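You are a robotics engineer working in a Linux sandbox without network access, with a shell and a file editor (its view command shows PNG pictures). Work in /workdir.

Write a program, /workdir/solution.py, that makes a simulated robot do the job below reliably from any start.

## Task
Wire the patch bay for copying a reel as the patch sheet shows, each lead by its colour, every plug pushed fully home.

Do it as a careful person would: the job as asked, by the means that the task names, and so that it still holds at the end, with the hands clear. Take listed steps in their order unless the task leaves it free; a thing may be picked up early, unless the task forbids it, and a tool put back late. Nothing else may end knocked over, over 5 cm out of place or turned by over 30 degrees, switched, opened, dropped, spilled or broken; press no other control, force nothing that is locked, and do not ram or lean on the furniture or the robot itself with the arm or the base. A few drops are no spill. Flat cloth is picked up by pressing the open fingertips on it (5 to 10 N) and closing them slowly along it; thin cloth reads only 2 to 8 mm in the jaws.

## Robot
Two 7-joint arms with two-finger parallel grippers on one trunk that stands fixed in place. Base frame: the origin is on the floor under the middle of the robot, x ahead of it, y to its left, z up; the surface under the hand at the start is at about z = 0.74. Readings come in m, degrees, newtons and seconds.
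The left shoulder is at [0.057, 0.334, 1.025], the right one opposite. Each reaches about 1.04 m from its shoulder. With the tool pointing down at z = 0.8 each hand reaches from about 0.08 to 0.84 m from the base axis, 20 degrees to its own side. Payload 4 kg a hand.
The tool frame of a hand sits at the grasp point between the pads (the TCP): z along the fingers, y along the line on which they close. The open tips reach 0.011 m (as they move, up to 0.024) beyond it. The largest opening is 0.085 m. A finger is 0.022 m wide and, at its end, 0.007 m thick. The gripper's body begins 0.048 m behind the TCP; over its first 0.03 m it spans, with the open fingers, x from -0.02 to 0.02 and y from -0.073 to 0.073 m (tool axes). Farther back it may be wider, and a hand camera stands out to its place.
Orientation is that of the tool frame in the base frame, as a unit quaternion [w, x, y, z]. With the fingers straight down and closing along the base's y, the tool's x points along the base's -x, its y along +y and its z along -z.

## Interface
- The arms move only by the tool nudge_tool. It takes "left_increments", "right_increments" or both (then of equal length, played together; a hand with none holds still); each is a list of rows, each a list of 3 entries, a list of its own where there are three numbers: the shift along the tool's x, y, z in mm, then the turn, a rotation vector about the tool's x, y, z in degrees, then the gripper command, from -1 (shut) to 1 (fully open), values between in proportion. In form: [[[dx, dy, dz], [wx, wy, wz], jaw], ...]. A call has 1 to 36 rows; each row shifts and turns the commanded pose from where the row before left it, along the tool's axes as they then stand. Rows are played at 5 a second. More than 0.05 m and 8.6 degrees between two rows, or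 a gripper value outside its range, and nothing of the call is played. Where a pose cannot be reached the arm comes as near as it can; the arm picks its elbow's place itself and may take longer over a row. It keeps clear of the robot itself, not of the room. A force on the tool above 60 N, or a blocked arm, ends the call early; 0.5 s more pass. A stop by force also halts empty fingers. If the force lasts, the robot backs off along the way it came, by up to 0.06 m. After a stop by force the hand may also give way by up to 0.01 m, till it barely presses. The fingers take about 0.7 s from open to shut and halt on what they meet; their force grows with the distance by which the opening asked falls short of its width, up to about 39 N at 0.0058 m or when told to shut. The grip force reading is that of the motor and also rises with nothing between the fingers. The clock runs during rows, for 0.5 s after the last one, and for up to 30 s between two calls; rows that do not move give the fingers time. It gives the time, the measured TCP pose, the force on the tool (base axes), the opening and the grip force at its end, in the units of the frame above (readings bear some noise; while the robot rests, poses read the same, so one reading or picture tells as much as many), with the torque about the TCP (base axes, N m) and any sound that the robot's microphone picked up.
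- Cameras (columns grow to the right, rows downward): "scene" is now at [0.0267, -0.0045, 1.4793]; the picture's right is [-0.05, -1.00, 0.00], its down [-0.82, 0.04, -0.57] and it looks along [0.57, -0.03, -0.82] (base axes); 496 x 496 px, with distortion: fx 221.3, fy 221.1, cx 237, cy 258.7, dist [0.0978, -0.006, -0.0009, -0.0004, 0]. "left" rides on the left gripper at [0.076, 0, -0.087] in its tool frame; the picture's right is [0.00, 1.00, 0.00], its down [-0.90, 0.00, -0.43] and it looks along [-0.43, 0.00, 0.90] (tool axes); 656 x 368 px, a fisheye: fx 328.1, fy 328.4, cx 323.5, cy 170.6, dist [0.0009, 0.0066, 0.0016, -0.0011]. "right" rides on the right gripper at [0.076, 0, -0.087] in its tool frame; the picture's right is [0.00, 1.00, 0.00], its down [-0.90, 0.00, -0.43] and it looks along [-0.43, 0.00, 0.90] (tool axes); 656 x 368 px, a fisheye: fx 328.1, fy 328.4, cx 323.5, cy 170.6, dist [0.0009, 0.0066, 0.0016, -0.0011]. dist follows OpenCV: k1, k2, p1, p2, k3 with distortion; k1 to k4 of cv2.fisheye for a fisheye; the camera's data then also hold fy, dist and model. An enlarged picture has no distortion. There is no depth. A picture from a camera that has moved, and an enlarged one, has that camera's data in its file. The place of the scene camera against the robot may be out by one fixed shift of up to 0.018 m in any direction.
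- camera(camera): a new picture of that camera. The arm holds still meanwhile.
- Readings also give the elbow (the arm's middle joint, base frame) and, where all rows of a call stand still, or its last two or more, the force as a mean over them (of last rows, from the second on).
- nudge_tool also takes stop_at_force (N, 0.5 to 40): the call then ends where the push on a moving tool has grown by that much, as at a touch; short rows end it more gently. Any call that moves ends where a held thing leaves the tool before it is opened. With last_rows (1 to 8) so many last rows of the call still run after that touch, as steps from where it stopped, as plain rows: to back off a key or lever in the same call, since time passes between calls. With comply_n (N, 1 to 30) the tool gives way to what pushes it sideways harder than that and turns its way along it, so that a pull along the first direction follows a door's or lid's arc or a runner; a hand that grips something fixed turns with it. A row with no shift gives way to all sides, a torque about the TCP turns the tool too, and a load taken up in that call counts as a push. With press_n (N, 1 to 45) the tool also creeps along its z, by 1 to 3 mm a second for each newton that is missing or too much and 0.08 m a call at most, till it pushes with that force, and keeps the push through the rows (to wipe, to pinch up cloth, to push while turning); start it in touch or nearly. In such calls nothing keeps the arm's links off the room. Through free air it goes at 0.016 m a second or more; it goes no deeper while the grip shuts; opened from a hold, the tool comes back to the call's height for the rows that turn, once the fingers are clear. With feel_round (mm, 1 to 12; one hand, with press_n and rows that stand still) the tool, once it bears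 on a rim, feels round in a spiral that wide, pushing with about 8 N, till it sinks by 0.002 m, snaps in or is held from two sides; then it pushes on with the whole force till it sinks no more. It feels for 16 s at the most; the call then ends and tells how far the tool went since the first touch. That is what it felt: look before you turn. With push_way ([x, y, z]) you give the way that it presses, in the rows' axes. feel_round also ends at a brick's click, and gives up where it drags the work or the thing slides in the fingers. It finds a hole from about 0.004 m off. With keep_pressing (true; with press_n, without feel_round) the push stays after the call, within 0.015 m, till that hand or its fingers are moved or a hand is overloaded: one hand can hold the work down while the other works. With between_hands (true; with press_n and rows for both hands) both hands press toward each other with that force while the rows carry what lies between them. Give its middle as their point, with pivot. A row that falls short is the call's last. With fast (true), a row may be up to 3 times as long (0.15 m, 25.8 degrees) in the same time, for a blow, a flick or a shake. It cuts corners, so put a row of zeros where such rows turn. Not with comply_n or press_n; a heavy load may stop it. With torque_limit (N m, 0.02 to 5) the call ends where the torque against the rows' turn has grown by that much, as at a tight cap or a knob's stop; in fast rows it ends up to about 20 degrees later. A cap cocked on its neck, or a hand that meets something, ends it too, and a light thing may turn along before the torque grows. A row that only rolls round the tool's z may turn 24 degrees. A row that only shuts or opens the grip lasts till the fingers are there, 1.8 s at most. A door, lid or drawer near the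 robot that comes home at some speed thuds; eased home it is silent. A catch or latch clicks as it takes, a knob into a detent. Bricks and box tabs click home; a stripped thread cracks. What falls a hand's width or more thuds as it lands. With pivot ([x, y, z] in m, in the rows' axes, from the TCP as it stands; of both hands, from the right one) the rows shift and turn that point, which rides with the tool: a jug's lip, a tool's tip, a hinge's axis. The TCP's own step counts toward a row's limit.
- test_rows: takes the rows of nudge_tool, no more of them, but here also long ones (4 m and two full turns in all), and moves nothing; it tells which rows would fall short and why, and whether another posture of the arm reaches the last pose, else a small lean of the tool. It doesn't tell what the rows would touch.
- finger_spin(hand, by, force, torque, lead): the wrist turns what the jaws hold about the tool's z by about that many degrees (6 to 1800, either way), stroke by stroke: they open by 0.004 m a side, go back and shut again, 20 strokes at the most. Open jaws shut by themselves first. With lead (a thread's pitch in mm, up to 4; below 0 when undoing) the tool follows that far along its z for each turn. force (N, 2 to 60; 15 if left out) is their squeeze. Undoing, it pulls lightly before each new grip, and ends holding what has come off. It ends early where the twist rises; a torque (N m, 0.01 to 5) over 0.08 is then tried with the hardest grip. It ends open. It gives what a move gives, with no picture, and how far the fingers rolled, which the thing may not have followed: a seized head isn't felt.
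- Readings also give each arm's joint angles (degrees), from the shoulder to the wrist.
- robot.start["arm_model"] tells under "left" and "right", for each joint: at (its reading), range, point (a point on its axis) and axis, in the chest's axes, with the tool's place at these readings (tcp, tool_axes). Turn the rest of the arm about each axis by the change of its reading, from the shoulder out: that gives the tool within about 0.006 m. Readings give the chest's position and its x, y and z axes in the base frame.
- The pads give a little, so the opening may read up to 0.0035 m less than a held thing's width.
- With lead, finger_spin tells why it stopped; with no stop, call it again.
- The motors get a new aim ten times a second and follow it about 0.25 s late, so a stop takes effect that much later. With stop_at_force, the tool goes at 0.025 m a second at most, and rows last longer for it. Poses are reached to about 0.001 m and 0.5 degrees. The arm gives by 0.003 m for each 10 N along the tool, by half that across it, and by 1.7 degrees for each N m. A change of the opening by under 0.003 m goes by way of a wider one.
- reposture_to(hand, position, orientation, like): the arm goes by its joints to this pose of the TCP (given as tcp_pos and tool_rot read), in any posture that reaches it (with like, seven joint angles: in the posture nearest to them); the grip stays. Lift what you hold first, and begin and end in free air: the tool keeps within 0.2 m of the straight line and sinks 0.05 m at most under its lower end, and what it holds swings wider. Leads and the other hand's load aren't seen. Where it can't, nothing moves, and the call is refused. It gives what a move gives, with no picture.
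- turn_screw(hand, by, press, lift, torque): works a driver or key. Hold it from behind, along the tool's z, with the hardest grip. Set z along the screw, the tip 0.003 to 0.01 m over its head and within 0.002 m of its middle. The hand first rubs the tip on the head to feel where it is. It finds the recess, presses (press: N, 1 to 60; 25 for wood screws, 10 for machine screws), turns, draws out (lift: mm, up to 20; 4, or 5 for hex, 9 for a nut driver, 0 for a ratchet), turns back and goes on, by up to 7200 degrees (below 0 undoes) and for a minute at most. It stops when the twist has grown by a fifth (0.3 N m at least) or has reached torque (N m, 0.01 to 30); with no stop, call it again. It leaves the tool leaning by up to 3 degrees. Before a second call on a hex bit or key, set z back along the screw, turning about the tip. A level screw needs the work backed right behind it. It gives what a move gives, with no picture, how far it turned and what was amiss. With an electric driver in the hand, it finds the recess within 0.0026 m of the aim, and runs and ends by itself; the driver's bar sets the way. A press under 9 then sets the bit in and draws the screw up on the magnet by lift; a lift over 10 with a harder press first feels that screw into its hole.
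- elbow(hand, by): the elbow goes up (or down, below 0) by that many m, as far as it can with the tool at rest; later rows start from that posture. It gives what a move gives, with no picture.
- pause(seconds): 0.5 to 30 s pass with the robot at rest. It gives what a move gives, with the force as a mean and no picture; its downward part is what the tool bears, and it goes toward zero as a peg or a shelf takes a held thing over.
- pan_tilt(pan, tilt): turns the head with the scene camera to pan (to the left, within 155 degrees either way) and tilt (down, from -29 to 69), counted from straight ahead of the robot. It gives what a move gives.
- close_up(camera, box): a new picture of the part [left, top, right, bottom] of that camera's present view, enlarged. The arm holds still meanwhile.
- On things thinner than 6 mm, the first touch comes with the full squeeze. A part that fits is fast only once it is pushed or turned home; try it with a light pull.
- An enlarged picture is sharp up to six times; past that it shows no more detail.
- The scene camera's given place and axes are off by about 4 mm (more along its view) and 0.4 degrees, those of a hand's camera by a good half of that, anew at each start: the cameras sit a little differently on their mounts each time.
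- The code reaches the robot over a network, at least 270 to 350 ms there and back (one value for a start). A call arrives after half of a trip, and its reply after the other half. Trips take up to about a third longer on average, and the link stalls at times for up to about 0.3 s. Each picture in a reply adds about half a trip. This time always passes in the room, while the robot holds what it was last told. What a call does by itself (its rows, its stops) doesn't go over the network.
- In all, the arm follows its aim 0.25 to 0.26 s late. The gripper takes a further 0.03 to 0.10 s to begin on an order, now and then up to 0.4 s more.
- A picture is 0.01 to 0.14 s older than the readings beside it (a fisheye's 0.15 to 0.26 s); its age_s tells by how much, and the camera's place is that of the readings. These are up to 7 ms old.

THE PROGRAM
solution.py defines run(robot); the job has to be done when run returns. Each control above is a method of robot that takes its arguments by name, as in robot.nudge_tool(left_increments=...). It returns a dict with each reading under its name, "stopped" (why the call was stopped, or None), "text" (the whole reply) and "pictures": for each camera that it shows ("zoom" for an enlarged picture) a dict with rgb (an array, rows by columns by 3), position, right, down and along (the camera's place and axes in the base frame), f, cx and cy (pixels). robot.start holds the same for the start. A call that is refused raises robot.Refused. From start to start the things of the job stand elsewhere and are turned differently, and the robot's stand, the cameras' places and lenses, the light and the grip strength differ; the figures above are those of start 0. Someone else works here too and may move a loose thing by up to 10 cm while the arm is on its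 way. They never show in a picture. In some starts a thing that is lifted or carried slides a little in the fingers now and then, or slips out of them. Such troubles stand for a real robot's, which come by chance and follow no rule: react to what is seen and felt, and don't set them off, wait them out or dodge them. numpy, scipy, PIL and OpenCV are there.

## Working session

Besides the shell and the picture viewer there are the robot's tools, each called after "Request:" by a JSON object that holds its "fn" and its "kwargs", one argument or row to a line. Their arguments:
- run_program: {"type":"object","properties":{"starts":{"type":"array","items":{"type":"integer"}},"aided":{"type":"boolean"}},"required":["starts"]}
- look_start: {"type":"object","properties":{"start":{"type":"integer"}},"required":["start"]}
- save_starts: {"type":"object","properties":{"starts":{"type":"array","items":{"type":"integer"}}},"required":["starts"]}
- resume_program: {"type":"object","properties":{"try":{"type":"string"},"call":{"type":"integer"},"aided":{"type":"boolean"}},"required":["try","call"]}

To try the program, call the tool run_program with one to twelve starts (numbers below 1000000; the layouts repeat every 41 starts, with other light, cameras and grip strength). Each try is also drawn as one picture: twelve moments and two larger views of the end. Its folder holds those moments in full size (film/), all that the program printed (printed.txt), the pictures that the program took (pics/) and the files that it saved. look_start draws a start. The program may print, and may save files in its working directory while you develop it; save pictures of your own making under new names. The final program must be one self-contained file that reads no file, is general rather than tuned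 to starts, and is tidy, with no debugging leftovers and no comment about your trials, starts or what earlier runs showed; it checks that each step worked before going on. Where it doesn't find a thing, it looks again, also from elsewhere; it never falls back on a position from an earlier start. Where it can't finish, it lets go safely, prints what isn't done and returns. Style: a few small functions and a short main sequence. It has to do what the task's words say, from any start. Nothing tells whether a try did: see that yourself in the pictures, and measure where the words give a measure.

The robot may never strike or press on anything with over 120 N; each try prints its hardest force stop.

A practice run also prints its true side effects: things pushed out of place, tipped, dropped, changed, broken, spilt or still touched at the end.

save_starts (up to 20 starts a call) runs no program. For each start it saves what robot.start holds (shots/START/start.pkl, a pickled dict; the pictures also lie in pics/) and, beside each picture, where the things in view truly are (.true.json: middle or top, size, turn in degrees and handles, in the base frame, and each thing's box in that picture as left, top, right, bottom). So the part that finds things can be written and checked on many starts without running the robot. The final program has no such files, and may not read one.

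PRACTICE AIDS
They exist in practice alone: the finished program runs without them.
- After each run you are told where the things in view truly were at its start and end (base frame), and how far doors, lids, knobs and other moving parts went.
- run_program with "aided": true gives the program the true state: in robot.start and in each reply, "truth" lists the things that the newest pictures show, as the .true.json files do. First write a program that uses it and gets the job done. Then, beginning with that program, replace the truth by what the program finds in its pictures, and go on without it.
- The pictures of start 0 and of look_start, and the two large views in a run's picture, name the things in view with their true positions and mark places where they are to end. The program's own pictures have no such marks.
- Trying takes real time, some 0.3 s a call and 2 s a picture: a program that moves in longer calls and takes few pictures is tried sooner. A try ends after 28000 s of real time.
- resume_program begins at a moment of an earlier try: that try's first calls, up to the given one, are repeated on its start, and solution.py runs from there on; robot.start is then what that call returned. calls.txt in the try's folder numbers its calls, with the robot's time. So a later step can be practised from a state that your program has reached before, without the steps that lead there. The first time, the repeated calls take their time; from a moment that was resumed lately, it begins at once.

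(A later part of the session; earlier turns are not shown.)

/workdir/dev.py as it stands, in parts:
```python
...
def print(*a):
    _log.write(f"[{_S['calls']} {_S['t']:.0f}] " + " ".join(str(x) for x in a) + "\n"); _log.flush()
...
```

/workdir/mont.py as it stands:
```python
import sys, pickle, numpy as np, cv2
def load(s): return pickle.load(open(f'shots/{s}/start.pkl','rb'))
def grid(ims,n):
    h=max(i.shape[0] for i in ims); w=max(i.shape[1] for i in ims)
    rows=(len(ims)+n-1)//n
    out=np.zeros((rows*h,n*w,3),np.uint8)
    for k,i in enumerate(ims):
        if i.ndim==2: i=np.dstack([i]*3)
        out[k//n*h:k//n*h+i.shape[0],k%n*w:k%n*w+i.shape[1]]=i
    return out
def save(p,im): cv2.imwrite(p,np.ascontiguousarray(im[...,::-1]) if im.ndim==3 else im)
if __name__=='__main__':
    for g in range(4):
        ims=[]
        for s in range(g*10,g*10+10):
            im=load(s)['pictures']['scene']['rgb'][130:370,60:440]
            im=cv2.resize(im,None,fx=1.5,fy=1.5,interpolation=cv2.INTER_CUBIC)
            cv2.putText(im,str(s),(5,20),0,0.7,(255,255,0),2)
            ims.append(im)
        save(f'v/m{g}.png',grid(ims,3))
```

```bash
cd /workdir; cat old_onehand.py old_plan.py dev.py
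```

```text
# ---------------------------------------------------------------- the job

class Job:
    """The robot, and what is known about the things on the table."""

    def __init__(self, robot):
        self.robot = robot
        self.hands = [Hand(robot, "left"), Hand(robot, "right")]
        self.filled = {}

    def park(self):
        for hand in self.hands:
            hand.park()

    def survey(self):
        """Find the bay, learn the cameras' mounts from it, and read the sheet."""
        self.park()
        self.robot.pan_tilt(pan=0, tilt=52)
        self.head = Camera(self.robot, "scene")
        for x, y in ((0.6, -0.02), (0.6, 0.25), (0.6, -0.3), (0.8, 0.0), (0.4, 0.0)):
            around = np.array([x, y, TABLE_Z + BAY_HEIGHT])
            view = self.head.look(around, 0.28)
            rough = find_bay(view, around, 0.3)
            if rough is not None:
                break
        else:
            raise Trouble("the patch bay is not in sight")
        self.head.grey = np.median(view.tones()[1], axis=(0, 1))
        for hand in self.hands:
            self.calibrate(hand, rough)
        self.bay = self.hands[0].bay
        self.level = self.bay.origin[2] - BAY_HEIGHT + BARREL_RADIUS
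        spread = np.r_[[1e-5] * 4, [0.01] * 3, [0.005] * 3]
        self.head.correction = fit_bay_and_camera([(view.picture, ring_pixels(view, rough))], self.bay, spread)[1]
        for x, y, radius in ((0.16, -0.27, 0.33), (0.16, -0.1, 0.4), (0.16, 0.27, 0.33), (0.16, -0.4, 0.4)):
            found = read_sheet(self.head.look(self.bay.to_base([x, y, 0.08]), radius))
            if found:
                self.sheet, self.wiring = found
                return
        raise Trouble("the patch sheet cannot be read")

    def calibrate(self, hand, bay):
        spread, sightings = np.r_[0.02, 0.02, 0.0005, 3, [0.003] * 3, [0.005] * 3], []
        hand.grip(FULL_OPENING)
        for heading, dip, distance in ((90, 65, 0.33), (60, 50, 0.26), (135, 90, 0.22), (180, 115, 0.30), (180, 100, 0.19)):
            hand.move(hand.viewpoint(bay.origin, bay.turn - heading * hand.sign, dip, distance))
            view = hand.look(bay.origin, 0.15)
            seen = seen if sightings else find_bay(view, bay.origin, 0.2) or bay
            rings = ring_pixels(view, seen)
            if len(rings) >= 4:
                if not sightings:
                    hand.camera.grey = np.median(view.tones()[1], axis=(0, 1))
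                sightings.append((view.picture, rings))
                seen, hand.camera.correction = fit_bay_and_camera(sightings, bay, spread)
        if len(sightings) < 3:
            raise Trouble(f"the {hand.side} camera cannot make out the sockets")
        hand.bay = seen
        hand.park()

    def seated(self, socket):
        return Plug(self.bay.to_base(SOCKETS[socket]) + BARREL / 2 * UP, -UP, 1.0)

    def obstacles(self, but=None):
        """What a hand has to keep clear of, as balls."""
        (front, back), (right, left) = BAY_OUTLINE
        bay = lattice(np.linspace(front, back, 16), np.linspace(right, left, 32), np.linspace(-0.045, 0, 5))
        rear = lattice([REAR + 0.005], np.arange(-0.7, 0.7, 0.025), np.arange(-0.04, 0.23, 0.025))
        sheet = on_sheet(self.sheet, np.linspace(-0.5, 0.5, 21)[:, None] * SHEET_WIDTH,
                         np.linspace(0, SHEET_HEIGHT, 15))
        loose = [plug for plugs in self.loose.values() for plug in plugs
                 if plug.score > 0.75 and np.linalg.norm(plug.centre - but.centre) > 0.01]
        return np.vstack([balls(self.bay.to_base(bay), 0.004), balls(self.bay.to_base(rear), 0.012),
                          balls(sheet, 0.015), *map(plug_balls, loose + [self.seated(k) for k in self.filled])])

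    def is_loose(self, plug, colour):
        """Whether what the head's camera sees is neither a seated plug nor behind the bay."""
        ray = unit(plug.centre - self.head.position)
        seated = [self.seated(k).centre for k in self.filled if self.filled[k] == colour]
        return (-0.3 < self.bay.to_own(plug.centre)[0] < REAR
                and all(np.linalg.norm(np.cross(p - plug.centre, ray)) > 0.014 for p in seated))

    def scan(self):
        """Note where the head's camera sees loose plugs and, in front of the bay, cords."""
        self.park()
        self.loose, self.cords = {colour: [] for colour in HUES}, {colour: [] for colour in HUES}
        strip = self.bay.to_base(lattice(np.arange(-0.24, -0.08, 0.003), np.arange(-0.35, 0.35, 0.003), [-0.047]))
        for y in (0.0, 0.33, -0.33):
            point = self.bay.to_base([-0.07, y, -BAY_HEIGHT])
            view = self.head.look(point, 0.22)
            for colour in HUES:
                search = Search([view], colour, point)
                plugs = [plug for plug in search.plugs([self.level], [0], 0.4) if self.is_loose(plug, colour)]
                self.loose[colour] = distinct(self.loose[colour] + plugs)
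                self.cords[colour] += list(strip[view.sample(search.likeness[0], strip) > 0.6])

    def inspect(self, hand, point):
        """Look at what lies round that point from two places, and note the plugs there."""
        views = []
        x, y, _ = self.bay.to_own(point)
        hand.opening = FULL_OPENING
        for shift in (0.0, -0.09):
            below = self.bay.to_base([min(x + 0.03, REAR - 0.1), y, -BAY_HEIGHT])
            below[0] = max(below[0], 0.42) + shift
            pose = hand.viewpoint(below, -90 * hand.sign, 65, 0.29)
            hand.move(*([pose.raised(0.1)] if hand.parked else []), pose)
            views.append(hand.look(point, 0.09))
        seen = {}
        for colour in HUES:
            search, seen[colour] = Search(views, colour, point), []
            for plug in search.plugs(self.level + np.arange(0, 0.11, 0.004), [-25, 0, 25, 50, 75], 0.55):
                if plug.centre[2] < self.level + 0.004:
                    plug = search.refine(Plug(np.r_[plug.centre[:2], self.level], direction(plug.heading), 0))
                if plug.score > 0.65 and all(np.linalg.norm(self.seated(k).centre - plug.centre) > 0.014
                                             for k in self.filled):
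                    seen[colour].append(plug)
            afar = [plug for plug in self.loose[colour] if np.linalg.norm(plug.centre - point) > 0.06]
            self.loose[colour] = distinct(seen[colour] + afar)
        return seen

    def empty_sockets(self, colour):
        return [socket for socket in self.wiring[colour] if socket not in self.filled]

    def targets(self, hand, colour):
        """Poses in which the hand holds the pin's tip at the mouth of one of that lead's
        empty sockets, best first."""
        seated = [plug_balls(self.seated(k)) for k in self.filled]
        cords = [balls(self.seated(k).centre + 0.04 * UP, 0.003) for k in self.filled]
        obstacles, options = np.vstack(seated + cords + [np.zeros((1, 4))]), []
        for socket, turn in product(self.empty_sockets(colour), range(135, 230, 15)):
            heading = self.bay.turn - turn * hand.sign
            mouth = Pose(hand.bay.to_base(SOCKETS[socket]) - tool_axes(heading, SLANT + 90) @ TIP, heading, SLANT + 90)
            room = min(clearance(mouth.raised(-PIN), 0.024, obstacles), 0.01)
            if room > 0.002 and hand.spans(mouth.raised(0.08), mouth.raised(-PIN), mouth.withdrawn(0.1)):
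                merit = room - abs(turn - 180) / 20000 + 0.1 * hand.sign * SOCKETS[socket][1] + 0.05 * SOCKETS[socket][0]
                options.append((merit, Target(socket, mouth)))
        return [target for _, target in sorted(options, key=lambda option: -option[0])]

    def spots(self, hand, colour, near):
        """Places in front of the bay where the hand can grip a plug at the slant, best first."""
        clutter = np.array([p for other in HUES if other != colour for p in self.cords[other]] + [np.zeros(3)])
        options = []
        for x, y in product((-0.165, -0.19), np.arange(-0.24, 0.25, 0.02)):
            spot = Plug(self.bay.to_base([x, y, BARREL_RADIUS - BAY_HEIGHT]),
                        direction(self.bay.turn - 90 * hand.sign), 1.0)
            line = spot.centre + np.linspace(-0.06, 0.05, 12)[:, None] * spot.axis
            room = min(np.linalg.norm(line[:, None] - clutter, axis=2).min(), 0.04)
            if hand.spans(*[grip_pose(spot, spot.heading, tilt) for tilt in (SLANT, 80)]):
                options.append((np.linalg.norm(near - line[0]) - 3 * room, spot))
        return [spot for _, spot in sorted(options, key=lambda option: option[0])]

    def all_grips(self, hand, plugs):
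        """The hand's grips on the plugs, best first: at the slant if there is room, else from above."""
        plugs = sorted(plugs, key=lambda plug: plug.centre[0] - 0.5 * plug.score)
        around = [self.obstacles(but=plug) for plug in plugs]
        for plug, obstacles in zip(plugs, around):
            if plug.axis[2] == 0 and abs(wrap(plug.heading + 90 * hand.sign)) < 80:
                yield from grips(plug, obstacles, [SLANT])
        for alongs, turned in product(([0.0], [-0.01, 0.01, 0.032]), (False, True)):
            for plug, obstacles in zip(plugs, around):
                lean = plug.dip(plug.heading) * (-1 if turned else 1)
                tilts = [np.clip(dip - lean, 50, 130) for dip in (80, 60, 100)]
                yield from grips(plug, obstacles, tilts, alongs, turned)

    def plan(self, hand, colour, plugs):
        """A grip on one of the plugs, a spot to put it down at unless it is gripped at the slant,
        and a target for it unless the hand can only move it; None if there is no such way."""
        targets = self.targets(hand, colour)[:2]
        anchors = [self.seated(k).centre for k in self.filled if self.filled[k] == colour]
        options = [grip for grip in self.all_grips(hand, plugs) if hand.spans(grip.pose)][:8]
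        options = [grip for grip in options if hand.reaches(*way_down(grip), grip.pose)]
        for grip in options:
            if grip.tilt == SLANT:
                ways = [(None, [grip.pose])]
            else:
                spots = self.spots(hand, colour, (anchors + [grip.plug.centre])[0])[:7:3]
                ways = [(spot, [grip.pose, *way_to_spot(grip.pose, put_pose(grip, spot)),
                                grip_pose(spot, spot.heading, SLANT)]) for spot in spots if not grip.turned]
            for (spot, way), target in product(ways, targets):
                if hand.reaches(way_down(grip)[0], *way, *way_to_socket(way[-1], target.mouth)[:2],
                                target.mouth.raised(-PIN), target.mouth.withdrawn(0.1)):
                    return grip, spot, target
        for grip, spot in product(options, self.spots(hand, colour, np.array([0.0, 0.05 * hand.sign, TABLE_Z]))[:7:3]):
            if hand.reaches(way_down(grip)[0], grip.pose, *way_to_spot(grip.pose, put_pose(grip, spot))):
                return grip, spot, None
        return None

    def hands_for(self, plug, colour):
        """The hands that reach the plug, the better suited one first."""
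        def merit(hand):
            lies_well = abs(wrap(plug.heading + 90 * hand.sign)) < 70
            return bool(self.targets(hand, colour)), lies_well, hand.sign * plug.centre[1]

        able = [hand for hand in self.hands
                if any(hand.spans(grip_pose(plug, plug.heading, tilt)) for tilt in (60, 80, 100))]
        return sorted(able, key=merit, reverse=True)

    def find(self, colour):
        """A hand, and its plan for a loose plug of that colour."""
        self.scan()
        for rough in self.loose[colour][:3]:
            for hand in self.hands_for(rough, colour):
                self.hands[hand.sign > 0].park()
                plugs = self.inspect(hand, rough.centre)[colour][:2]
                if not plugs:
                    break
                plan = self.plan(hand, colour, plugs)
                if plan:
                    return hand, *plan
        raise Trouble(f"no {colour} plug can be found that a hand can grip")

    def take(self, hand, grip, colour):
        """Go down to the plug, see that it is still there, and grip it."""
        hand.opening = grip.opening + 0.015
        hand.move(*way_down(grip))
        now = Search([hand.look(grip.plug.centre, 0.05)], colour, grip.plug.centre).refine(grip.plug)
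        print("  relook", round(now.score, 2), 1000 * (now.centre - grip.plug.centre), wrap(now.heading - grip.plug.heading))
        if now.score < 0.5 or np.linalg.norm(now.centre - grip.plug.centre) > 0.005:
            raise Trouble(f"the {colour} plug has moved")
        hand.opening = grip.opening
        hand.settle(grip.pose.raised(0.018), 0.0006)
        hand.press_down(0.021 if grip.plug.axis[2] == 0 else 0.019, 3)
        self.close(hand, colour, 0.004 if grip.along > BARREL / 2 else 0.012)

    def close(self, hand, colour, least=0.012):
        width = hand.grip(0.0)
        self.held(hand)
        if not least < width < 0.0165:
            raise Trouble(f"the {colour} plug is not in the jaws")

    def held(self, hand):
        position, axes = hand.frame()
        hand.look(position + axes @ (TIP - 0.038 * PLUG_AXIS), 0.045)

    def put_down(self, hand, grip, spot):
        """Lay the held plug down at the spot."""
        hand.carry(*way_to_spot(hand.pose(), put_pose(grip, spot)))
        hand.press_down(0.018, 3)

    def regrip(self, hand, grip, spot, colour):
        """Tilt the hand to the slant with the plug lying loose between the pads, and grip again."""
        hand.grip(0.019)
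        hand.move(*[grip_pose(spot, spot.heading, tilt).raised(0.003) for tilt in np.linspace(grip.tilt, SLANT, 5)])
        now = Search([hand.look(spot.centre, 0.045)], colour, spot.centre).refine(spot)
        print("  relook", round(now.score, 2), 1000 * (now.centre - spot.centre))
        hand.settle(grip_pose(spot, spot.heading, SLANT).raised(0.003), 0.0006)
        hand.press_down(0.006, 3)
        self.close(hand, colour)

    def insert(self, hand, mouth):
        """Push the plug, which is held over its socket, home."""
        self.held(hand)
        hand.sounds = ""
        for offset in PECKS:
            hand.settle(mouth.raised(0.004).shifted(turn_z(mouth.heading) @ [*offset, 0]))
            hand.press_down(0.014, 9)
            depth = mouth.position[2] - hand.frame()[0][2]
            print("peck", offset, round(1000 * depth, 1), hand.read("force"))
            if depth > 0.005:
                break
            hand.move(hand.pose().raised(0.005))
        else:
            raise Trouble("the pin does not find its socket")
        hand.press_down(PIN - depth + 0.008, 22)
        print("home", round(1000 * (mouth.position[2] - hand.frame()[0][2]), 1), hand.read("force"), hand.sounds)
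        if "snap" not in hand.sounds:
            raise Trouble("the plug does not snap home")

    def release(self, hand):
        hand.grip(0.026)
        hand.move(hand.pose().withdrawn(0.1) if hand.pose().dip > 60 else hand.pose().raised(0.1), step=0.025)

    def plug_in(self, colour):
        """Bring a loose plug of that colour into its socket, or at least to a better place."""
        hand, grip, spot, target = self.find(colour)
        try:
            self.take(hand, grip, colour)
            if spot:
                self.put_down(hand, grip, spot)
            if spot and target:
                self.regrip(hand, grip, spot, colour)
                grip = grip._replace(tilt=SLANT, along=0.0)
            if target:
                hand.carry(*way_to_socket(hand.pose(), target.mouth))
                self.insert(hand, target.mouth)
                self.filled[target.socket] = colour
        except Trouble:
            if hand.opening == 0 and hand.read("gripper_width") > 0.003 and hand.frame()[0][2] > TABLE_Z + 0.05:
                self.put_down(hand, grip, self.spots(hand, colour, hand.frame()[0])[0])
            raise
        finally:
            self.release(hand)


def run(robot):
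    job = Job(robot)
    job.survey()
    for colour in ("yellow", "blue", "red", "white", "green") * 2:
        for _ in range(4):
            try:
                if job.empty_sockets(colour):
                    job.plug_in(colour)
            except Trouble as trouble:
                print("Not done:", trouble)
    job.scan()
    print("FILLED", len(job.filled))


# ---------------------------------------------------------------- room for the hand

def plug_balls(plug):
    """A plug as balls (x, y, z, radius)."""
    parts = [(a, BARREL_RADIUS) for a in np.linspace(-0.013, 0.013, 7)]
    parts += [(BARREL / 2 + a, PIN_RADIUS) for a in np.linspace(0.004, PIN - 0.003, 6)]
    parts += [(-BARREL / 2 - a, 0.004) for a in (0.004, 0.009)]
    along, radius = np.array(parts).T
    return np.column_stack([plug.centre + along[:, None] * plug.axis, radius])


def lattice(xs, ys, zs):
    return np.stack(np.meshgrid(xs, ys, zs), axis=-1).reshape(-1, 3)


def balls(points, radius):
    return np.column_stack([points.reshape(-1, 3), np.full(points.size // 3, radius)])


def clearance(pose, opening, obstacles):
    """The least distance between the hand and the balls."""
    pad = opening / 2
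    boxes = np.array([[-0.011, pad, -0.013, 0.011, pad + 0.007, 0.024],      # pad
                      [-0.009, pad, -0.013, 0.009, pad + 0.013, 0.020],      # finger
                      [-0.015, pad, -0.035, 0.015, pad + 0.035, -0.012],     # knuckle
                      [-0.020, 0.0, -0.100, 0.020, 0.072, -0.032],           # links and body
                      [-0.055, 0.0, -0.122, 0.000, 0.020, -0.085],           # connector
                      [0.000, 0.0, -0.170, 0.100, 0.046, -0.084],            # cameras
                      [-0.048, 0.0, -0.360, 0.048, 0.048, -0.100]])          # wrist
    own = (obstacles[:, :3] - pose.position) @ tool_axes(pose.heading, pose.dip)
    own[:, 1] = np.abs(own[:, 1])
    outside = np.maximum(boxes[:, None, :3] - own, own - boxes[:, None, 3:])
    return (np.linalg.norm(np.maximum(outside, 0), axis=2) - obstacles[:, 3]).min()


def grip_pose(plug, heading, tilt, along=0.0):
    """The pose at that heading that holds the plug near the pads' ends, tilted against its axis."""
    lean = wrap(2 * plug.dip(heading)) / 2 if tilt > SLANT else plug.dip(heading)
    sin, cos = np.sin(np.radians(tilt)), np.cos(np.radians(tilt))
    back = 0.024 * cos + 0.011 * sin - 0.014
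    above = 0.024 * sin + 0.011 * abs(cos) - BARREL_RADIUS
    offset = along * plug.axis - back * direction(heading, lean) + above * direction(heading, lean - 90)
    return Pose(plug.centre + offset, heading, tilt + lean)


def grips(plug, obstacles, tilts, alongs=(0.0,), turned=False):
    """Grips that have room, best first."""
    obstacles = np.vstack([obstacles, plug_balls(plug)])
    obstacles = obstacles[np.linalg.norm(obstacles[:, :3] - plug.centre, axis=1) < 0.42]
    heading, found = plug.heading + 180 * turned, []
    for rank, (along, tilt) in enumerate(product(alongs, tilts)):
        options = []
        for opening, aside in ((0.022, 0), (0.020, 0), (0.020, 0.001), (0.020, -0.001), (0.015, 0)):
            pose = grip_pose(plug, heading, tilt, along).shifted(aside * direction(heading + 90))
            options.append((min(clearance(pose, opening, obstacles), 0.008), opening, pose))
        room, opening, pose = max(options, key=lambda option: option[:2])
        if room > 0.001:
            found.append((min(room, 0.004) - 0.0001 * rank, Grip(plug, pose, opening, tilt, along, turned)))
    return [grip for _, grip in sorted(found, key=lambda pair: -pair[0])]


def put_pose(grip, spot):
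    """The pose in which a plug held by that grip lies at the spot."""
    return grip_pose(spot, spot.heading + 180 * grip.turned, grip.tilt, grip.along)


def way_down(grip):
    """The poses that lead down to the grip."""
    return [grip.pose.raised(0.15), grip.pose.raised(0.045)]


def way_to_spot(start, down):
    """The poses that bring a plug out in front of the bay and down to just over the table."""
    up = start.raised(max(TABLE_Z + 0.1 - start.position[2], 0.04))
    out = up._replace(position=np.r_[down.position[0], up.position[1:]])
    return [up, out, down.raised(0.06), down.raised(0.015)]


def way_to_socket(start, mouth):
    """The poses that bring a plug from the table to just over a socket."""
    return [start.raised(0.13), mouth.raised(0.08), mouth.raised(0.02)]


# ================================================================ development hooks
import pickle as _pk, time as _tm, traceback as _tb, functools as _ft
np.set_printoptions(suppress=True, precision=4, linewidth=200)
_log = open("log.txt", "w"); _S = {"t": 0, "n": 0, "truth": None, "calls": 0, "tag": ""}
def print(*a):
    _log.write(f"[{_S['calls']} {_S['t']:.0f}] " + " ".join(str(x) for x in a) + "\n"); _log.flush()
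def _fmt(x):
    if isinstance(x, Plug): return f"P({x.centre} h{x.heading:.0f} d{x.dip(x.heading):.0f} s{x.score:.2f}{_err(x)})"
    if isinstance(x, Grip): return f"G({_fmt(x.plug)} open {x.opening} tilt {x.tilt:.0f})"
    if isinstance(x, Pose): return f"({x.position} h{x.heading:.0f} d{x.dip:.0f})"
    if isinstance(x, Hand): return x.side
    if isinstance(x, Place): return f"Place({x.origin} {x.turn:.2f})"
    if isinstance(x, (float, np.floating)): return f"{x:.4g}"
    if isinstance(x, (list, tuple)): return "[" + ", ".join(map(_fmt, x)) + "]"
    if isinstance(x, dict): return "{" + ", ".join(f"{k}: {_fmt(v)}" for k, v in x.items() if not (isinstance(v, list) and not v)) + "}"
    if isinstance(x, (Job, View)): return ""
    if isinstance(x, np.ndarray) and x.size > 12: return f"array{x.shape}"
    return str(x)
def _plugs():
    return np.array([t["centre"] for t in _S["truth"] or [] if t["name"] == "jack plug"]).reshape(-1, 3)
def _err(p):
    T = _plugs()
    if not len(T): return ""
    e = p.centre + 0.009 * p.axis - T
    e = e[np.linalg.norm(e, axis=1).argmin()]
    return f" e{np.round(e * 1000).astype(int).tolist()}"
class _Robot:
    def __init__(s, r): s._r = r; s.start = r.start; s.Refused = r.Refused
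    def __getattr__(s, n):
        f = getattr(s._r, n)
        def g(**k):
            _S["calls"] += 1
            try: r = f(**k)
            except s._r.Refused as e: print("REFUSED", n, e); raise
            _S["t"] = r.get("time_s", _S["t"])
            if r.get("pictures"): _S["truth"] = r.get("truth")
            if n == "test_rows" and "short" in r["text"]: print("  test:", r["text"][:150])
            e = {a: v for a, v in r.items() if not a.startswith(("left", "right", "chest", "head", "text", "time_s", "pictures", "truth", "stopped", "every row", "stops so far")) and "joints allow" not in a}
            if n not in ("close_up", "camera") and (e or (r.get("stopped") and (k.get("stop_at_force", 6) == 6 or "left the" in r["stopped"]))): print("  EXTRA", n, e, r.get("stopped"))
            if n == "nudge_tool":
                h = "left" if "left_increments" in k else "right"
                if np.linalg.norm(r[h + "_force"]) > 3 and k.get("stop_at_force", 6) == 6: print("  FORCE", h, r[h + "_force"], r[h + "_tcp_pos"])
            return r
        return g
def _trace(owner, name):
    f = getattr(owner, name) if not isinstance(owner, dict) else owner[name]
    @_ft.wraps(f)
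    def g(*a, **k):
        t = _tm.process_time(); old = _S["tag"]; _S["tag"] = name
        print(">", name, _fmt([x for x in a if not isinstance(x, Job)]))
        try: r = f(*a, **k)
        except Trouble as e: print("!", name, e); raise
        finally: _S["tag"] = old
        if r is not None and name!="scan": print("<", name, _fmt(r), f"cpu {_tm.process_time() - t:.1f}")
        return r
    if isinstance(owner, dict): owner[name] = g
    else: setattr(owner, name, g)
for _n in list(vars(Job)):
    if _n in _TRACE: _trace(Job, _n)
_look = Camera.look
def _look2(s, point, radius):
    v = _look(s, point, radius); _S["n"] += 1
    name = f"{_S['n']:03d}_{_S['tag']}_{s.name[0]}"
    extra = {h.side: h.frame() for h in _S.get("hands", [])}
    _pk.dump(dict(v.picture, correction=s.correction, grey=s.grey, truth=_S["truth"], point=point, frames=extra), open(name + ".pkl", "wb"))
    print("  pic", name)
    return v
Camera.look = _look2
_hinit = Hand.__init__
def _hinit2(s, *a): _hinit(s, *a); _S.setdefault("hands", []).append(s)
Hand.__init__ = _hinit2
_grip = Hand.grip
def _grip2(s, o):
    _grip(s, o); w = s.read("gripper_width"); print("  grip", s.side, o, w, s.read("finger_force"), _fmt(s.pose()), s.read("force"), np.round(s.read("joint angles")).astype(int)); return w
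Hand.grip = _grip2
_cal = Job.calibrate
def _cal2(s, h, b): _cal(s, h, b); print("  cal", _fmt(h.bay), h.camera.correction, h.camera.grey)
Job.calibrate = _cal2
_run = run
def run(robot):
    try: _run(_Robot(robot))
    except Exception: print(_tb.format_exc()); raise
_move = Arms.move
def _move2(s, ways, *a, **k):
    try: _move(s, ways, *a, **k)
    except Trouble:
        for h, p in ways.items(): print("  SHORT", h.side, _fmt(h.pose()), "for", _fmt(p[-1]), np.round(h.read("joint angles")).astype(int))
        print("  TEXT", " ".join(l for l in s.reading["text"].splitlines() if not l.startswith(("left_", "right_", "chest", "head", "time_s")))[:500])
        raise
Arms.move = _move2
```

```bash
cd /workdir; cat src/b_vision.py; cat br.sh sc.sh; ls; ls runs 2>/dev/null | tail
```

```text
# ---------------------------------------------------------------- pictures

class View:
    """An enlarged picture and the pose of its camera, corrected by a small shift and turn."""

    def __init__(self, picture, correction=np.zeros(6), grey=np.zeros(2)):
        self.picture, self.grey = picture, grey
        axes = np.column_stack([picture[k] for k in ("right", "down", "along")])
        self.position = picture["position"] + axes @ correction[:3]
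        self.axes = axes @ Rotation.from_rotvec(correction[3:]).as_matrix()
        self.f, self.middle = picture["f"], np.array([picture["cx"], picture["cy"]])

    def project(self, points):
        seen = (points - self.position) @ self.axes
        return self.middle + self.f * seen[..., :2] / np.maximum(seen[..., 2:], 1e-3)

    def at_height(self, pixel, z):
        ray = self.axes @ np.append((pixel - self.middle) / self.f, 1.0)
        return self.position + np.multiply.outer((z - self.position[2]) / ray[2], ray)

    def sample(self, image, points, outside=0.0):
        pixels = self.project(points)
        return map_coordinates(image, [pixels[..., 1], pixels[..., 0]], order=1, cval=outside)

    def tones(self, blur=0.8):
        """Log brightness and hue of each pixel."""
        rgb = cv2.GaussianBlur(self.picture["rgb"].astype(np.float32), (0, 0), blur)
        log = np.log(rgb + 4)
        return log.mean(axis=2), log[..., [0, 2]] - log[..., [1]] - self.grey

    def likeness(self, colour, scale):
        """How much each pixel looks like the lead of that colour, from 0 to 1; scale is
        the number of pixels to a metre where the lead is."""
        brightness, hue = self.tones()
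        if colour != "white":
            return hue_likeness(hue, colour).astype(np.float32)
        disc = cv2.getStructuringElement(cv2.MORPH_ELLIPSE, (int(0.026 * scale) | 1,) * 2)
        usual = cv2.medianBlur((40 * brightness).astype(np.uint8), min(int(0.08 * scale), 250) | 1) / 40
        rise = brightness - np.maximum(cv2.morphologyEx(brightness, cv2.MORPH_OPEN, disc), usual)
        plain = np.clip(2.5 - np.linalg.norm(hue, axis=2) / 0.16, 0, 1)
        return (np.clip(rise / 0.2 - 0.35, 0, 1) * plain).astype(np.float32)


def hue_likeness(hue, colour):
    x, y = np.array(HUES[colour]) / np.sum(np.square(HUES[colour]))
    along, across = hue @ [x, y], np.abs(hue @ [y, -x])
    return np.clip(2.2 * (np.minimum(along, 1.5) - 1.2 * across) - 0.5, 0, 1)


# ---------------------------------------------------------------- the bay

def find_bay(view, around, reach):
    """The place whose twelve socket rings fit the picture best, or None."""
    step = 0.001
    offsets = np.arange(-reach, reach, step)
    plane = around + np.stack(np.broadcast_arrays(offsets[:, None], offsets, 0), axis=-1)
    flat = view.sample(view.tones()[0], plane, outside=5.0).astype(np.float32)
    radius = np.hypot(*np.mgrid[-16:17, -16:17]) * step
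    ring, angle = (radius > 0.005) & (radius < 0.008), np.arctan2(*np.mgrid[-16:17, -16:17])
    contrasts = []
    for quarter in range(4):
        around_ring = ((radius > 0.0105) & (radius < 0.014)
                       & (np.cos(angle - quarter * np.pi / 2) > 0.7))
        contrasts.append(cv2.filter2D(flat, -1, ring / ring.sum() - around_ring / around_ring.sum()))
    ringlike = np.pad(np.clip(np.min(contrasts, axis=0), 0, 0.4), 140)
    n, best = len(offsets), (0.0, None)
    for turn in range(-40, 41):
        shifts = np.round(SOCKETS @ turn_z(turn).T / step).astype(int) + 140
        fit = sum(ringlike[i:i + n, j:j + n] for i, j, _ in shifts) / len(shifts)
        i, j = np.unravel_index(fit.argmax(), fit.shape)
        if fit[i, j] > best[0]:
            best = fit[i, j], Place(*plane[i, j], turn)
    return best[1] if best[0] > 0.2 else None


def ring_pixel(view, brightness, centre):
    """The pixel at the middle of the socket ring near that point, or None."""
    spokes = direction(np.arange(0, 360, 7.5))
    terms = np.column_stack([spokes[:, :2], np.ones(len(spokes))])
    for span in (0.004, 0.002, 0.001):
        radii = RING + np.linspace(-span, span, 41)
        profiles = view.sample(brightness, centre + spokes[:, None] * radii[:, None], np.nan)
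        if np.isnan(profiles).any():
            return None
        fall = -np.gradient(profiles, axis=1)
        weights = np.clip(fall - 0.5 * fall.max(axis=1, keepdims=True), 0, None) + 1e-9
        edge = weights @ radii / weights.sum(axis=1)
        good = np.ones(len(spokes), bool)
        for _ in range(4):
            circle = np.linalg.lstsq(terms[good], edge[good], rcond=None)[0]
            misfit = np.abs(terms @ circle - edge)
            good = misfit <= max(2.5 * np.median(misfit), 5e-5)
        centre = centre + [circle[0], circle[1], 0.0]
    if np.median(misfit) > 1.2e-4 or abs(circle[2] - RING) > 8e-4:
        return None
    return view.project(centre)


def ring_pixels(view, bay):
    """{socket number: pixel} for the rings that the picture shows."""
    brightness = np.exp(view.tones()[0])
    found = {k: ring_pixel(view, brightness, p) for k, p in enumerate(bay.to_base(SOCKETS))}
    return {k: pixel for k, pixel in found.items() if pixel is not None}


def fit_bay_and_camera(sightings, bay, spread):
    """The bay's place and the camera's correction that explain (picture, ring pixels) pairs.

    spread tells how far each of the ten unknowns may be from its first guess."""
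    guess = np.r_[bay.origin, bay.turn, np.zeros(6)]

    def misfit(x):
        sockets = Place(*x[:4]).to_base(SOCKETS)
        parts = [View(picture, x[4:]).project(sockets[list(rings)]) - list(rings.values())
                 for picture, rings in sightings if rings]
        return np.r_[np.concatenate(parts).ravel() / 0.3, (x - guess) / spread]

    x = least_squares(misfit, guess, loss="soft_l1", x_scale=spread).x
    return Place(*x[:4]), x[4:]


# ---------------------------------------------------------------- the sheet

def on_sheet(sheet, right, up):
    """Points of the sheet's face, measured from the middle of its lower edge."""
    lean = np.radians(SHEET_LEAN)
    right, up = np.broadcast_arrays(right, up)
    return sheet.to_base(np.stack([up * np.sin(lean), -right, up * np.cos(lean)], axis=-1))


def dark_quadrangles(view):
    """Corners (clockwise from the upper left) of large dark patches with a bright border."""
    brightness = view.tones()[0]
    paper = cv2.blur(cv2.dilate(brightness, np.ones((21, 21))), (15, 15))
    masks = [brightness < level for level in np.arange(5.3, 3.6, -0.12)]
    for mask in masks + [brightness < paper - drop for drop in (0.3, 0.5)]:
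        mask = cv2.morphologyEx(mask.astype(np.uint8), cv2.MORPH_OPEN, np.ones((3, 3)))
        for outline in cv2.findContours(mask, cv2.RETR_LIST, cv2.CHAIN_APPROX_SIMPLE)[0]:
            if cv2.contourArea(outline) > 0.03 * mask.size:
                hull = cv2.convexHull(outline)
                corners = cv2.approxPolyDP(hull, 0.02 * cv2.arcLength(hull, True), True)[:, 0]
                if len(corners) == 4:
                    yield np.roll(corners, -corners.sum(axis=1).argmin(), axis=0).astype(np.float32)


def dot_colours(view, corners):
    """The colour of each of the diagram's twelve dots; None for an empty one."""
    brightness, hue = view.tones()
    warp = cv2.getPerspectiveTransform(np.float32([[0, 0], [1, 0], [1, 1], [0, 1]]), corners)
    dots = np.float32([[0.154 * (column + 1), row] for row in (0.264, 0.736) for column in range(6)])
    pixels = np.round(cv2.perspectiveTransform(dots[None], warp)[0]).astype(int)
    panels = np.round(cv2.perspectiveTransform(dots[None] + np.float32([0.077, 0]), warp)[0])
    panel = np.median([brightness[int(v), int(u)] for u, v in panels[[0, 1, 2, 3, 4, 6, 7, 8, 9, 10]]])
    colours = []
    for u, v in pixels:
        patch = np.s_[v - 1:v + 2, u - 1:u + 2]
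        likeness = {c: hue_likeness(hue[patch], c).mean() for c in HUES if c != "white"}
        likeness["white"] = 0.3 * (brightness[patch].mean() > panel + 0.15)
        colour = max(likeness, key=likeness.get)
        colours.append(colour if likeness[colour] > 0.25 else None)
    return colours


def read_sheet(view):
    """The sheet's place and {colour: (out socket, in socket)}, or None."""
    width, low, high = DIAGRAM
    right, up = np.array([-1, 1, 1, -1]) * width / 2, np.array([high, high, low, low])
    for corners in dark_quadrangles(view):
        guess = np.r_[view.at_height(corners.mean(axis=0), TABLE_Z + 0.16)[:2] - [0.1, 0], TABLE_Z, 0]
        fit = least_squares(lambda x: np.r_[(view.project(on_sheet(Place(*x), right, up)) - corners).ravel(),
                                            (x[2] - TABLE_Z) / 0.001], guess)
        if np.abs(fit.fun).max() < 8:
            colours = dot_colours(view, corners)
            if all(colours[:6].count(c) == 1 and colours[6:].count(c) == 1 for c in HUES):
                return Place(*fit.x), {c: (colours.index(c), colours.index(c, 6)) for c in HUES}
    return None


# ---------------------------------------------------------------- loose plugs

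def plug_pattern(white):
    """Points round a plug as (along, across, end, weight), with weights above zero where
    its colour belongs. Points at an end move outward when the plug is seen aslant."""
    half, side = BARREL / 2, BARREL_RADIUS
    groups = [
        (0.45, [(a, b, 0) for a in np.linspace(-0.012, 0.012, 5) for b in (0.002 - side, 0, side - 0.002)]),
        (0.25, [(e * (half - 0.002), b, e) for e in (-1, 1) for b in (-0.005, 0.005)]),
        (0.30, [(-half - a, 0, 0) for a in (0.006, 0.010, 0.015, 0.020)]),
        (-0.60, [(a, e * (side + 0.002), 0) for a in np.linspace(-0.012, 0.012, 4) for e in (-1, 1)]),
        (-0.30, [(-half - a, b, -1) for a in (0.003, 0.008) for b in (-0.0062, 0.0062)]),
        (-0.30, [(half + a, b, 1) for a in (0.002, 0.007) for b in (-0.0052, 0.0052)]),
        (-0.15, [(half + PIN + a, 0, 0) for a in (0.004, 0.009)] if white
         else [(half + a, 0, 1) for a in (0.005, 0.012, 0.020)]),
    ]
    return np.array([(*point, weight / len(points)) for weight, points in groups for point in points]).T


class Search:
    """Looks for plugs of one colour in views of the place round a point."""

    def __init__(self, views, colour, point):
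        self.views, self.pattern = views, plug_pattern(colour == "white")
        self.scales = [view.f / np.linalg.norm(point - view.position) for view in views]
        self.likeness = [cv2.GaussianBlur(view.likeness(colour, scale), (0, 0), 0.0008 * scale)
                         for view, scale in zip(views, self.scales)]

    def scores(self, centres, axes):
        """How well plugs at those centres and along those axes fit the views, up to 1."""
        along, across, end, weight = self.pattern
        total = 0.0
        for view, likeness in zip(self.views, self.likeness):
            ray = unit(centres - view.position)
            side = np.cross(axes, ray)
            slant = np.abs(np.sum(axes * ray, axis=-1)) / np.maximum(np.linalg.norm(side, axis=-1), 0.4)
            bulge = end * np.sqrt(np.maximum(BARREL_RADIUS ** 2 - across ** 2, 0)) * slant[..., None]
            points = (centres[..., None, :] + (along + bulge)[..., None] * axes[..., None, :]
                      + across[:, None] * unit(side)[..., None, :])
            total = total + view.sample(likeness, points) @ weight
        return total / len(self.views)

    def thick_spots(self):
        """Pixels of the first view in the middle of patches about as thick as a barrel."""
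        radius = BARREL_RADIUS * self.scales[0]
        depth = cv2.distanceTransform((self.likeness[0] > 0.4).astype(np.uint8), cv2.DIST_L2, 5)
        depth = cv2.GaussianBlur(depth, (0, 0), 0.6 * radius)
        peaks = depth >= cv2.dilate(depth, np.ones((int(2 * radius) | 1,) * 2))
        return np.argwhere(peaks & (depth > 0.3 * radius) & (depth < 1.3 * radius))[:, ::-1].astype(float)

    def refine(self, plug, free=False):
        """The best fit near that plug; its height and dip change only if they are free."""
        side = direction(plug.heading + 90)
        changes = np.zeros((5, 6))
        changes[[0, 1, 3], [0, 1, 2]] = 0.002
        changes[[2, 4], 3:] = 0.1 * side, 0.15 * np.cross(plug.axis, side)
        changes = changes[:5 if free else 3]

        def changed(amounts):
            centre, axis = np.split(np.r_[plug.centre, plug.axis] + amounts @ changes, 2)
            return Plug(centre, unit(axis), float(self.scores(centre, unit(axis))))

        simplex = np.vstack([np.zeros(len(changes)), np.eye(len(changes))])
        return changed(minimize(lambda amounts: -changed(amounts).score, simplex[0], method="Nelder-Mead",
                                options={"initial_simplex": simplex, "xatol": 0.02, "fatol": 1e-4}).x)

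    def plugs(self, heights, dips, least):
        """The plugs in sight at about those heights and dips, best first."""
        axes, found = direction(*np.meshgrid(np.arange(-180, 180, 12.0), dips)).reshape(-1, 3), []
        for pixel in self.thick_spots():
            spots = self.views[0].at_height(pixel, np.array(heights))
            seen = [view.sample(likeness, spots) for view, likeness in zip(self.views, self.likeness)]
            spots = spots[np.min(seen, axis=0) > 0.3]
            centres = spots[:, None, None] + np.array([-0.006, 0, 0.006])[:, None, None] * axes
            scores = self.scores(centres, np.broadcast_to(axes, centres.shape))
            if scores.size and scores.max() > 0.3:
                i, j, k = np.unravel_index(scores.argmax(), scores.shape)
                found.append(self.refine(Plug(centres[i, j, k], axes[k], 0), free=len(heights) > 1))
        return distinct([plug for plug in found if plug.score > least])


def distinct(plugs):
    """The plugs, best first, without second sightings of the same one."""
    kept = []
    for plug in sorted(plugs, key=lambda plug: -plug.score):
        if all(np.linalg.norm(plug.centre - other.centre) > 0.013 for other in kept):
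            kept.append(plug)
    return kept


#!/bin/bash
# brief log
grep -E "> wire|> take|> unplug|> lay_down|< sight|> insert|peck|home|EXTRA|FORCE|REFUSED|Not done|FILLED|Error" runs/$1/log.txt | sed "s/,\? \?'stops so far': [0-9]*//" | grep -v "{'heard': 'snap'}\|{} None" | python -c "
import sys,re
pk=0; out=''
for l in sys.stdin:
    l=l.strip()
    if 'peck' in l: pk+=1; last=l; continue
    if pk>1: out+=' pecks %d'%pk
    pk=0
    l=re.sub(r'(\d\.\d\d\d)\d+',r'\1',l); l=re.sub(r' +',' ',l); l=re.sub(r'cpu.*','',l); l=re.sub('; the commanded pose.*','',l).replace('nudge_tool','').replace('the force on the tool changed by as much as was asked','force')
    if '> wire' in l: print(out); out=l; continue
    tag=re.match(r'\[(\d+) ',l); l=re.sub(r'^\[\d+ \d+\] [<>]? ?','',l)
    l=re.sub(r'take \[(\w)\w+, G\(P\(\[[^]]*\] (h\S+ d\S+ s\S+).* tilt (\d+).*',r'take \1 \2 t\3',l)
    l=re.sub(r'sight_hanging P\(\[[^]]* (\S+) ?\] h\S+',r'hang z\1',l)
    l=re.sub(r'insert \[(\w)\w+, \(\[[^]]*\] (h\S+).*',r'ins \1 \2',l)
    l=re.sub(r'home (\S+) \[[^]]*\]',r'home \1',l)
    if 'Not done' in l or 'EXTRA' in l: l='@'+tag.group(1)+' '+l
    out+=' | '+l[:130]
print(out)
" | cut -c1-${2:-900}
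#!/bin/bash
ls runs/$1/*_s.pkl | grep -v survey | awk 'NR%3==1'
__pycache__
br.sh
dev.py
exp.py
g.py
gp.py
kin0.py
lib0.py
lib1.py
m1.py
m2.py
m3.py
m4.py
mk.sh
mont.py
off.py
old_onehand.py
old_plan.py
old_twohand.py
pics
runs
sc.sh
shots
solution.py
src
start0
t1.py
t2.py
v
016_start2
016_start3
017_start0
017_start1
017_start2
017_start3
018_start0
018_start1
018_start2
018_start3
```

```bash
cd /workdir; cat gp.py off.py; ls shots/0 shots/0/pics; ls runs/017_start0 | head -30; ls v | tail -5; cat shots/0/pics/*scene*.true.json | head -c 2500
```

```text
import sys, cv2, numpy as np, pickle
from mont import grid, save
out,n,sc=sys.argv[1],int(sys.argv[2]),float(sys.argv[3])
ims=[]
for f in sys.argv[4:]:
    im=pickle.load(open(f,'rb'))['rgb'] if f.endswith('pkl') else cv2.imread(f)[...,::-1]
    k=sc/im.shape[1]
    im=cv2.resize(np.ascontiguousarray(im),None,fx=k,fy=k,interpolation=cv2.INTER_AREA if k<1 else cv2.INTER_CUBIC)
    cv2.putText(im,f.split('/')[-1][:-4],(3,14),0,0.45,(255,255,0),1); ims.append(im)
save(out,grid(ims,n))
import pickle,glob,sys,time
exec(''.join(open(f).read() for f in sorted(glob.glob('/workdir/src/*.py'))))
np.set_printoptions(suppress=True,precision=4,linewidth=200)
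from mont import grid,save
def V(f):
    f=glob.glob(f+'*.pkl')[0] if not f.endswith('pkl') else f
    p=pickle.load(open(f,'rb')); return View(p,p['correction'],p['grey'])
def truth(v): return np.array([t['centre'] for t in v.picture['truth'] or [] if t['name']=='jack plug']).reshape(-1,3)
shots/0:
pics
start.pkl

shots/0/pics:
000_left.json
000_left.png
000_left.true.json
000_right.json
000_right.png
000_right.true.json
000_scene.json
000_scene.png
000_scene.true.json
001_survey_s.pkl
002_survey_l.pkl
003_survey_l.pkl
004_survey_l.pkl
005_survey_l.pkl
006_survey_l.pkl
007_survey_r.pkl
008_survey_r.pkl
009_survey_r.pkl
010_survey_r.pkl
011_survey_r.pkl
012_survey_s.pkl
013_plug_in_s.pkl
014_plug_in_s.pkl
015_plug_in_s.pkl
016_inspect_l.pkl
017_inspect_l.pkl
018_take_l.pkl
019_take_l.pkl
020_insert_l.pkl
021_plug_in_s.pkl
022_plug_in_s.pkl
023_plug_in_s.pkl
024_inspect_r.pkl
025_inspect_r.pkl
026_inspect_l.pkl
027_inspect_l.pkl
028_take_l.pkl
029_take_l.pkl
030_regrip_l.pkl
a.png
m0.png
m1.png
m2.png
m3.png
{"time_s": 0.0, "things": [{"name": "patch lead", "centre": [0.495, 0.366, 0.743], "corners": [[0.515, 0.445, 0.742], [0.481, 0.447, 0.742], [0.473, 0.272, 0.747], [0.517, 0.272, 0.747]], "top_z": 0.747, "box": [107, 266, 158, 280]}, {"name": "jack plug", "centre": [0.473, 0.236, 0.747], "size": [0.015, 0.015, 0.076], "yaw": 165.0, "tilt": 90, "foot_top_z": [0.74, 0.755], "box": [156, 273, 177, 278]}, {"name": "jack plug", "centre": [0.517, 0.236, 0.747], "size": [0.015, 0.015, 0.076], "yaw": 107.0, "tilt": 90, "foot_top_z": [0.74, 0.755], "box": [158, 264, 177, 268]}, {"name": "patch lead", "centre": [0.424, -0.348, 0.743], "corners": [[0.412, -0.253, 0.747], [0.402, -0.42, 0.742], [0.434, -0.427, 0.742], [0.456, -0.257, 0.747]], "top_z": 0.747, "box": [296, 273, 345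, 287]}, {"name": "jack plug", "centre": [0.415, -0.217, 0.747], "size": [0.015, 0.015, 0.076], "yaw": 53.0, "tilt": 90, "foot_top_z": [0.74, 0.755], "box": [277, 281, 297, 285]}, {"name": "jack plug", "centre": [0.459, -0.221, 0.747], "size": [0.015, 0.015, 0.076], "yaw": 155.0, "tilt": 90, "foot_top_z": [0.74, 0.755], "box": [276, 271, 296, 275]}, {"name": "patch lead", "centre": [0.359, 0.299, 0.743], "corners": [[0.359, 0.374, 0.742], [0.322, 0.368, 0.742], [0.363, 0.203, 0.747], [0.405, 0.215, 0.747]], "top_z": 0.747, "box": [117, 291, 171, 318]}, {"name": "jack plug", "centre": [0.372, 0.169, 0.747], "size": [0.015, 0.015, 0.076], "yaw": 161.0, "tilt": 90, "foot_top_z": [0.74, 0.755], "box": [171, 295, 193, 303]}, {"name": "jack plug", "centre": [0.415, 0.18, 0.747], "size": [0.015, 0.015, 0.076], "yaw": 178.0, "tilt": 90, "foot_top_z": [0.74, 0.755], "box": [169, 285, 191, 292]}, {"name": "patch lead", "centre": [0.512, -0.442, 0.743], "corners": [[0.531, -0.348, 0.747], [0.487, -0.349, 0.747], [0.496, -0.522, 0.742], [0.529, -0.521, 0.742]], "top_z": 0.747, "box": [314, 254, 362, 266]}, {"name": "jack plug", "centre": [0.485, -0.314, 0.747], "size": [0.015, 0.015, 0.076], "yaw": 169.0, "tilt": 90, "foot_top_z": [0.74, 0.755], "box": [298, 264, 317, 269]}, {"name": "jack plug", "centre": [0.529, -0.312, 0.747], "size": [0.015, 0.015, 0.076], "yaw": 90.0, "tilt": 90, "foot_top_z": [0.74, 0.755], "box": [296, 255, 314, 259]}, {"name": "patch lead", "centre": [0.627, 0.348, 0.743], "corners": [[0.626, 0.424, 0.742], [0.589, 0.261, 0.747], [0.632, 0.253, 0.747], [0.658, 0.421, 0.742]], "top_z": 0.747, "box": [124, 238, 167, 252]}, {"name": "jack plug", "centre": [0.582, 0.225, 0.747], "size
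```

View /workdir/start0/pics/000_scene.png

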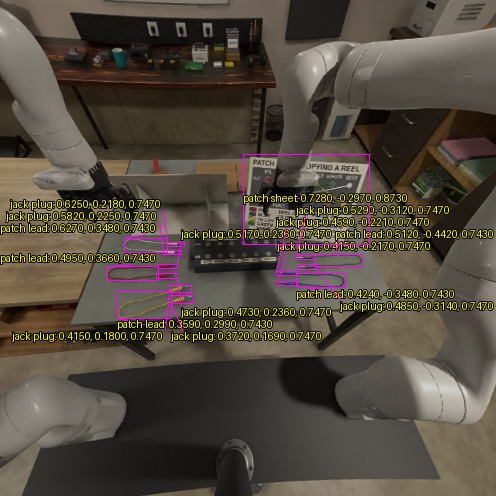

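```bash
cd /workdir; python - <<'E'
import json,numpy as np,cv2,glob,pickle
import matplotlib
E
python - <<'E'
import json,numpy as np,cv2,glob,pickle
cols=[(0,0,255),(255,100,0),(0,220,220),(0,180,0),(200,200,200)]
ims=[]
for s in range(40):
    T=json.load(open(f'/workdir/shots/{s}/pics/000_scene.true.json'))['things']
    im=np.full((130,300,3),60,np.uint8)
    bay=[t for t in T if 'bay' in t['name']]
    if s==0: print([ (t['name']) for t in T], bay)
    b=np.array(bay[0]['centre'])
    def P(p): return (int(150-(p[1]-b[1])*250), int(55-(p[0]-b[0])*250))
    cv2.rectangle(im,P(b+[0.075,0.15,0]),P(b-[0.075,0.15,0]),(0,0,0),-1)
    cv2.line(im,P(b+[-0.25,1,0]),P(b+[-0.25,-1,0]),(0,0,0),1)
    k=-1
    for t in T:
        if t['name']=='patch lead':
            k+=1
            cv2.polylines(im,[np.array([P(c) for c in t['corners']])],True,cols[k%5],1)
        if t['name']=='jack plug': cv2.circle(im,P(t['centre']),2,cols[k%5],-1)
    cv2.putText(im,f"{s} {b[0]:.2f},{b[1]:.2f}",(2,12),0,0.4,(255,255,255),1)
    ims.append(im)
cv2.imwrite('/workdir/v/a.png',np.vstack([np.hstack(ims[i:i+5]) for i in range(0,40,5)]))
E
```

```text
['patch lead', 'jack plug', 'jack plug', 'patch lead', 'jack plug', 'jack plug', 'patch lead', 'jack plug', 'jack plug', 'patch lead', 'jack plug', 'jack plug', 'patch lead', 'jack plug', 'jack plug', 'patch sheet'] []Traceback (most recent call last):
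  File "<stdin>", line 2, in <module>
ModuleNotFoundError: No module named 'matplotlib'
Traceback (most recent call last):
  File "<stdin>", line 9, in <module>
IndexError: list index out of range
```

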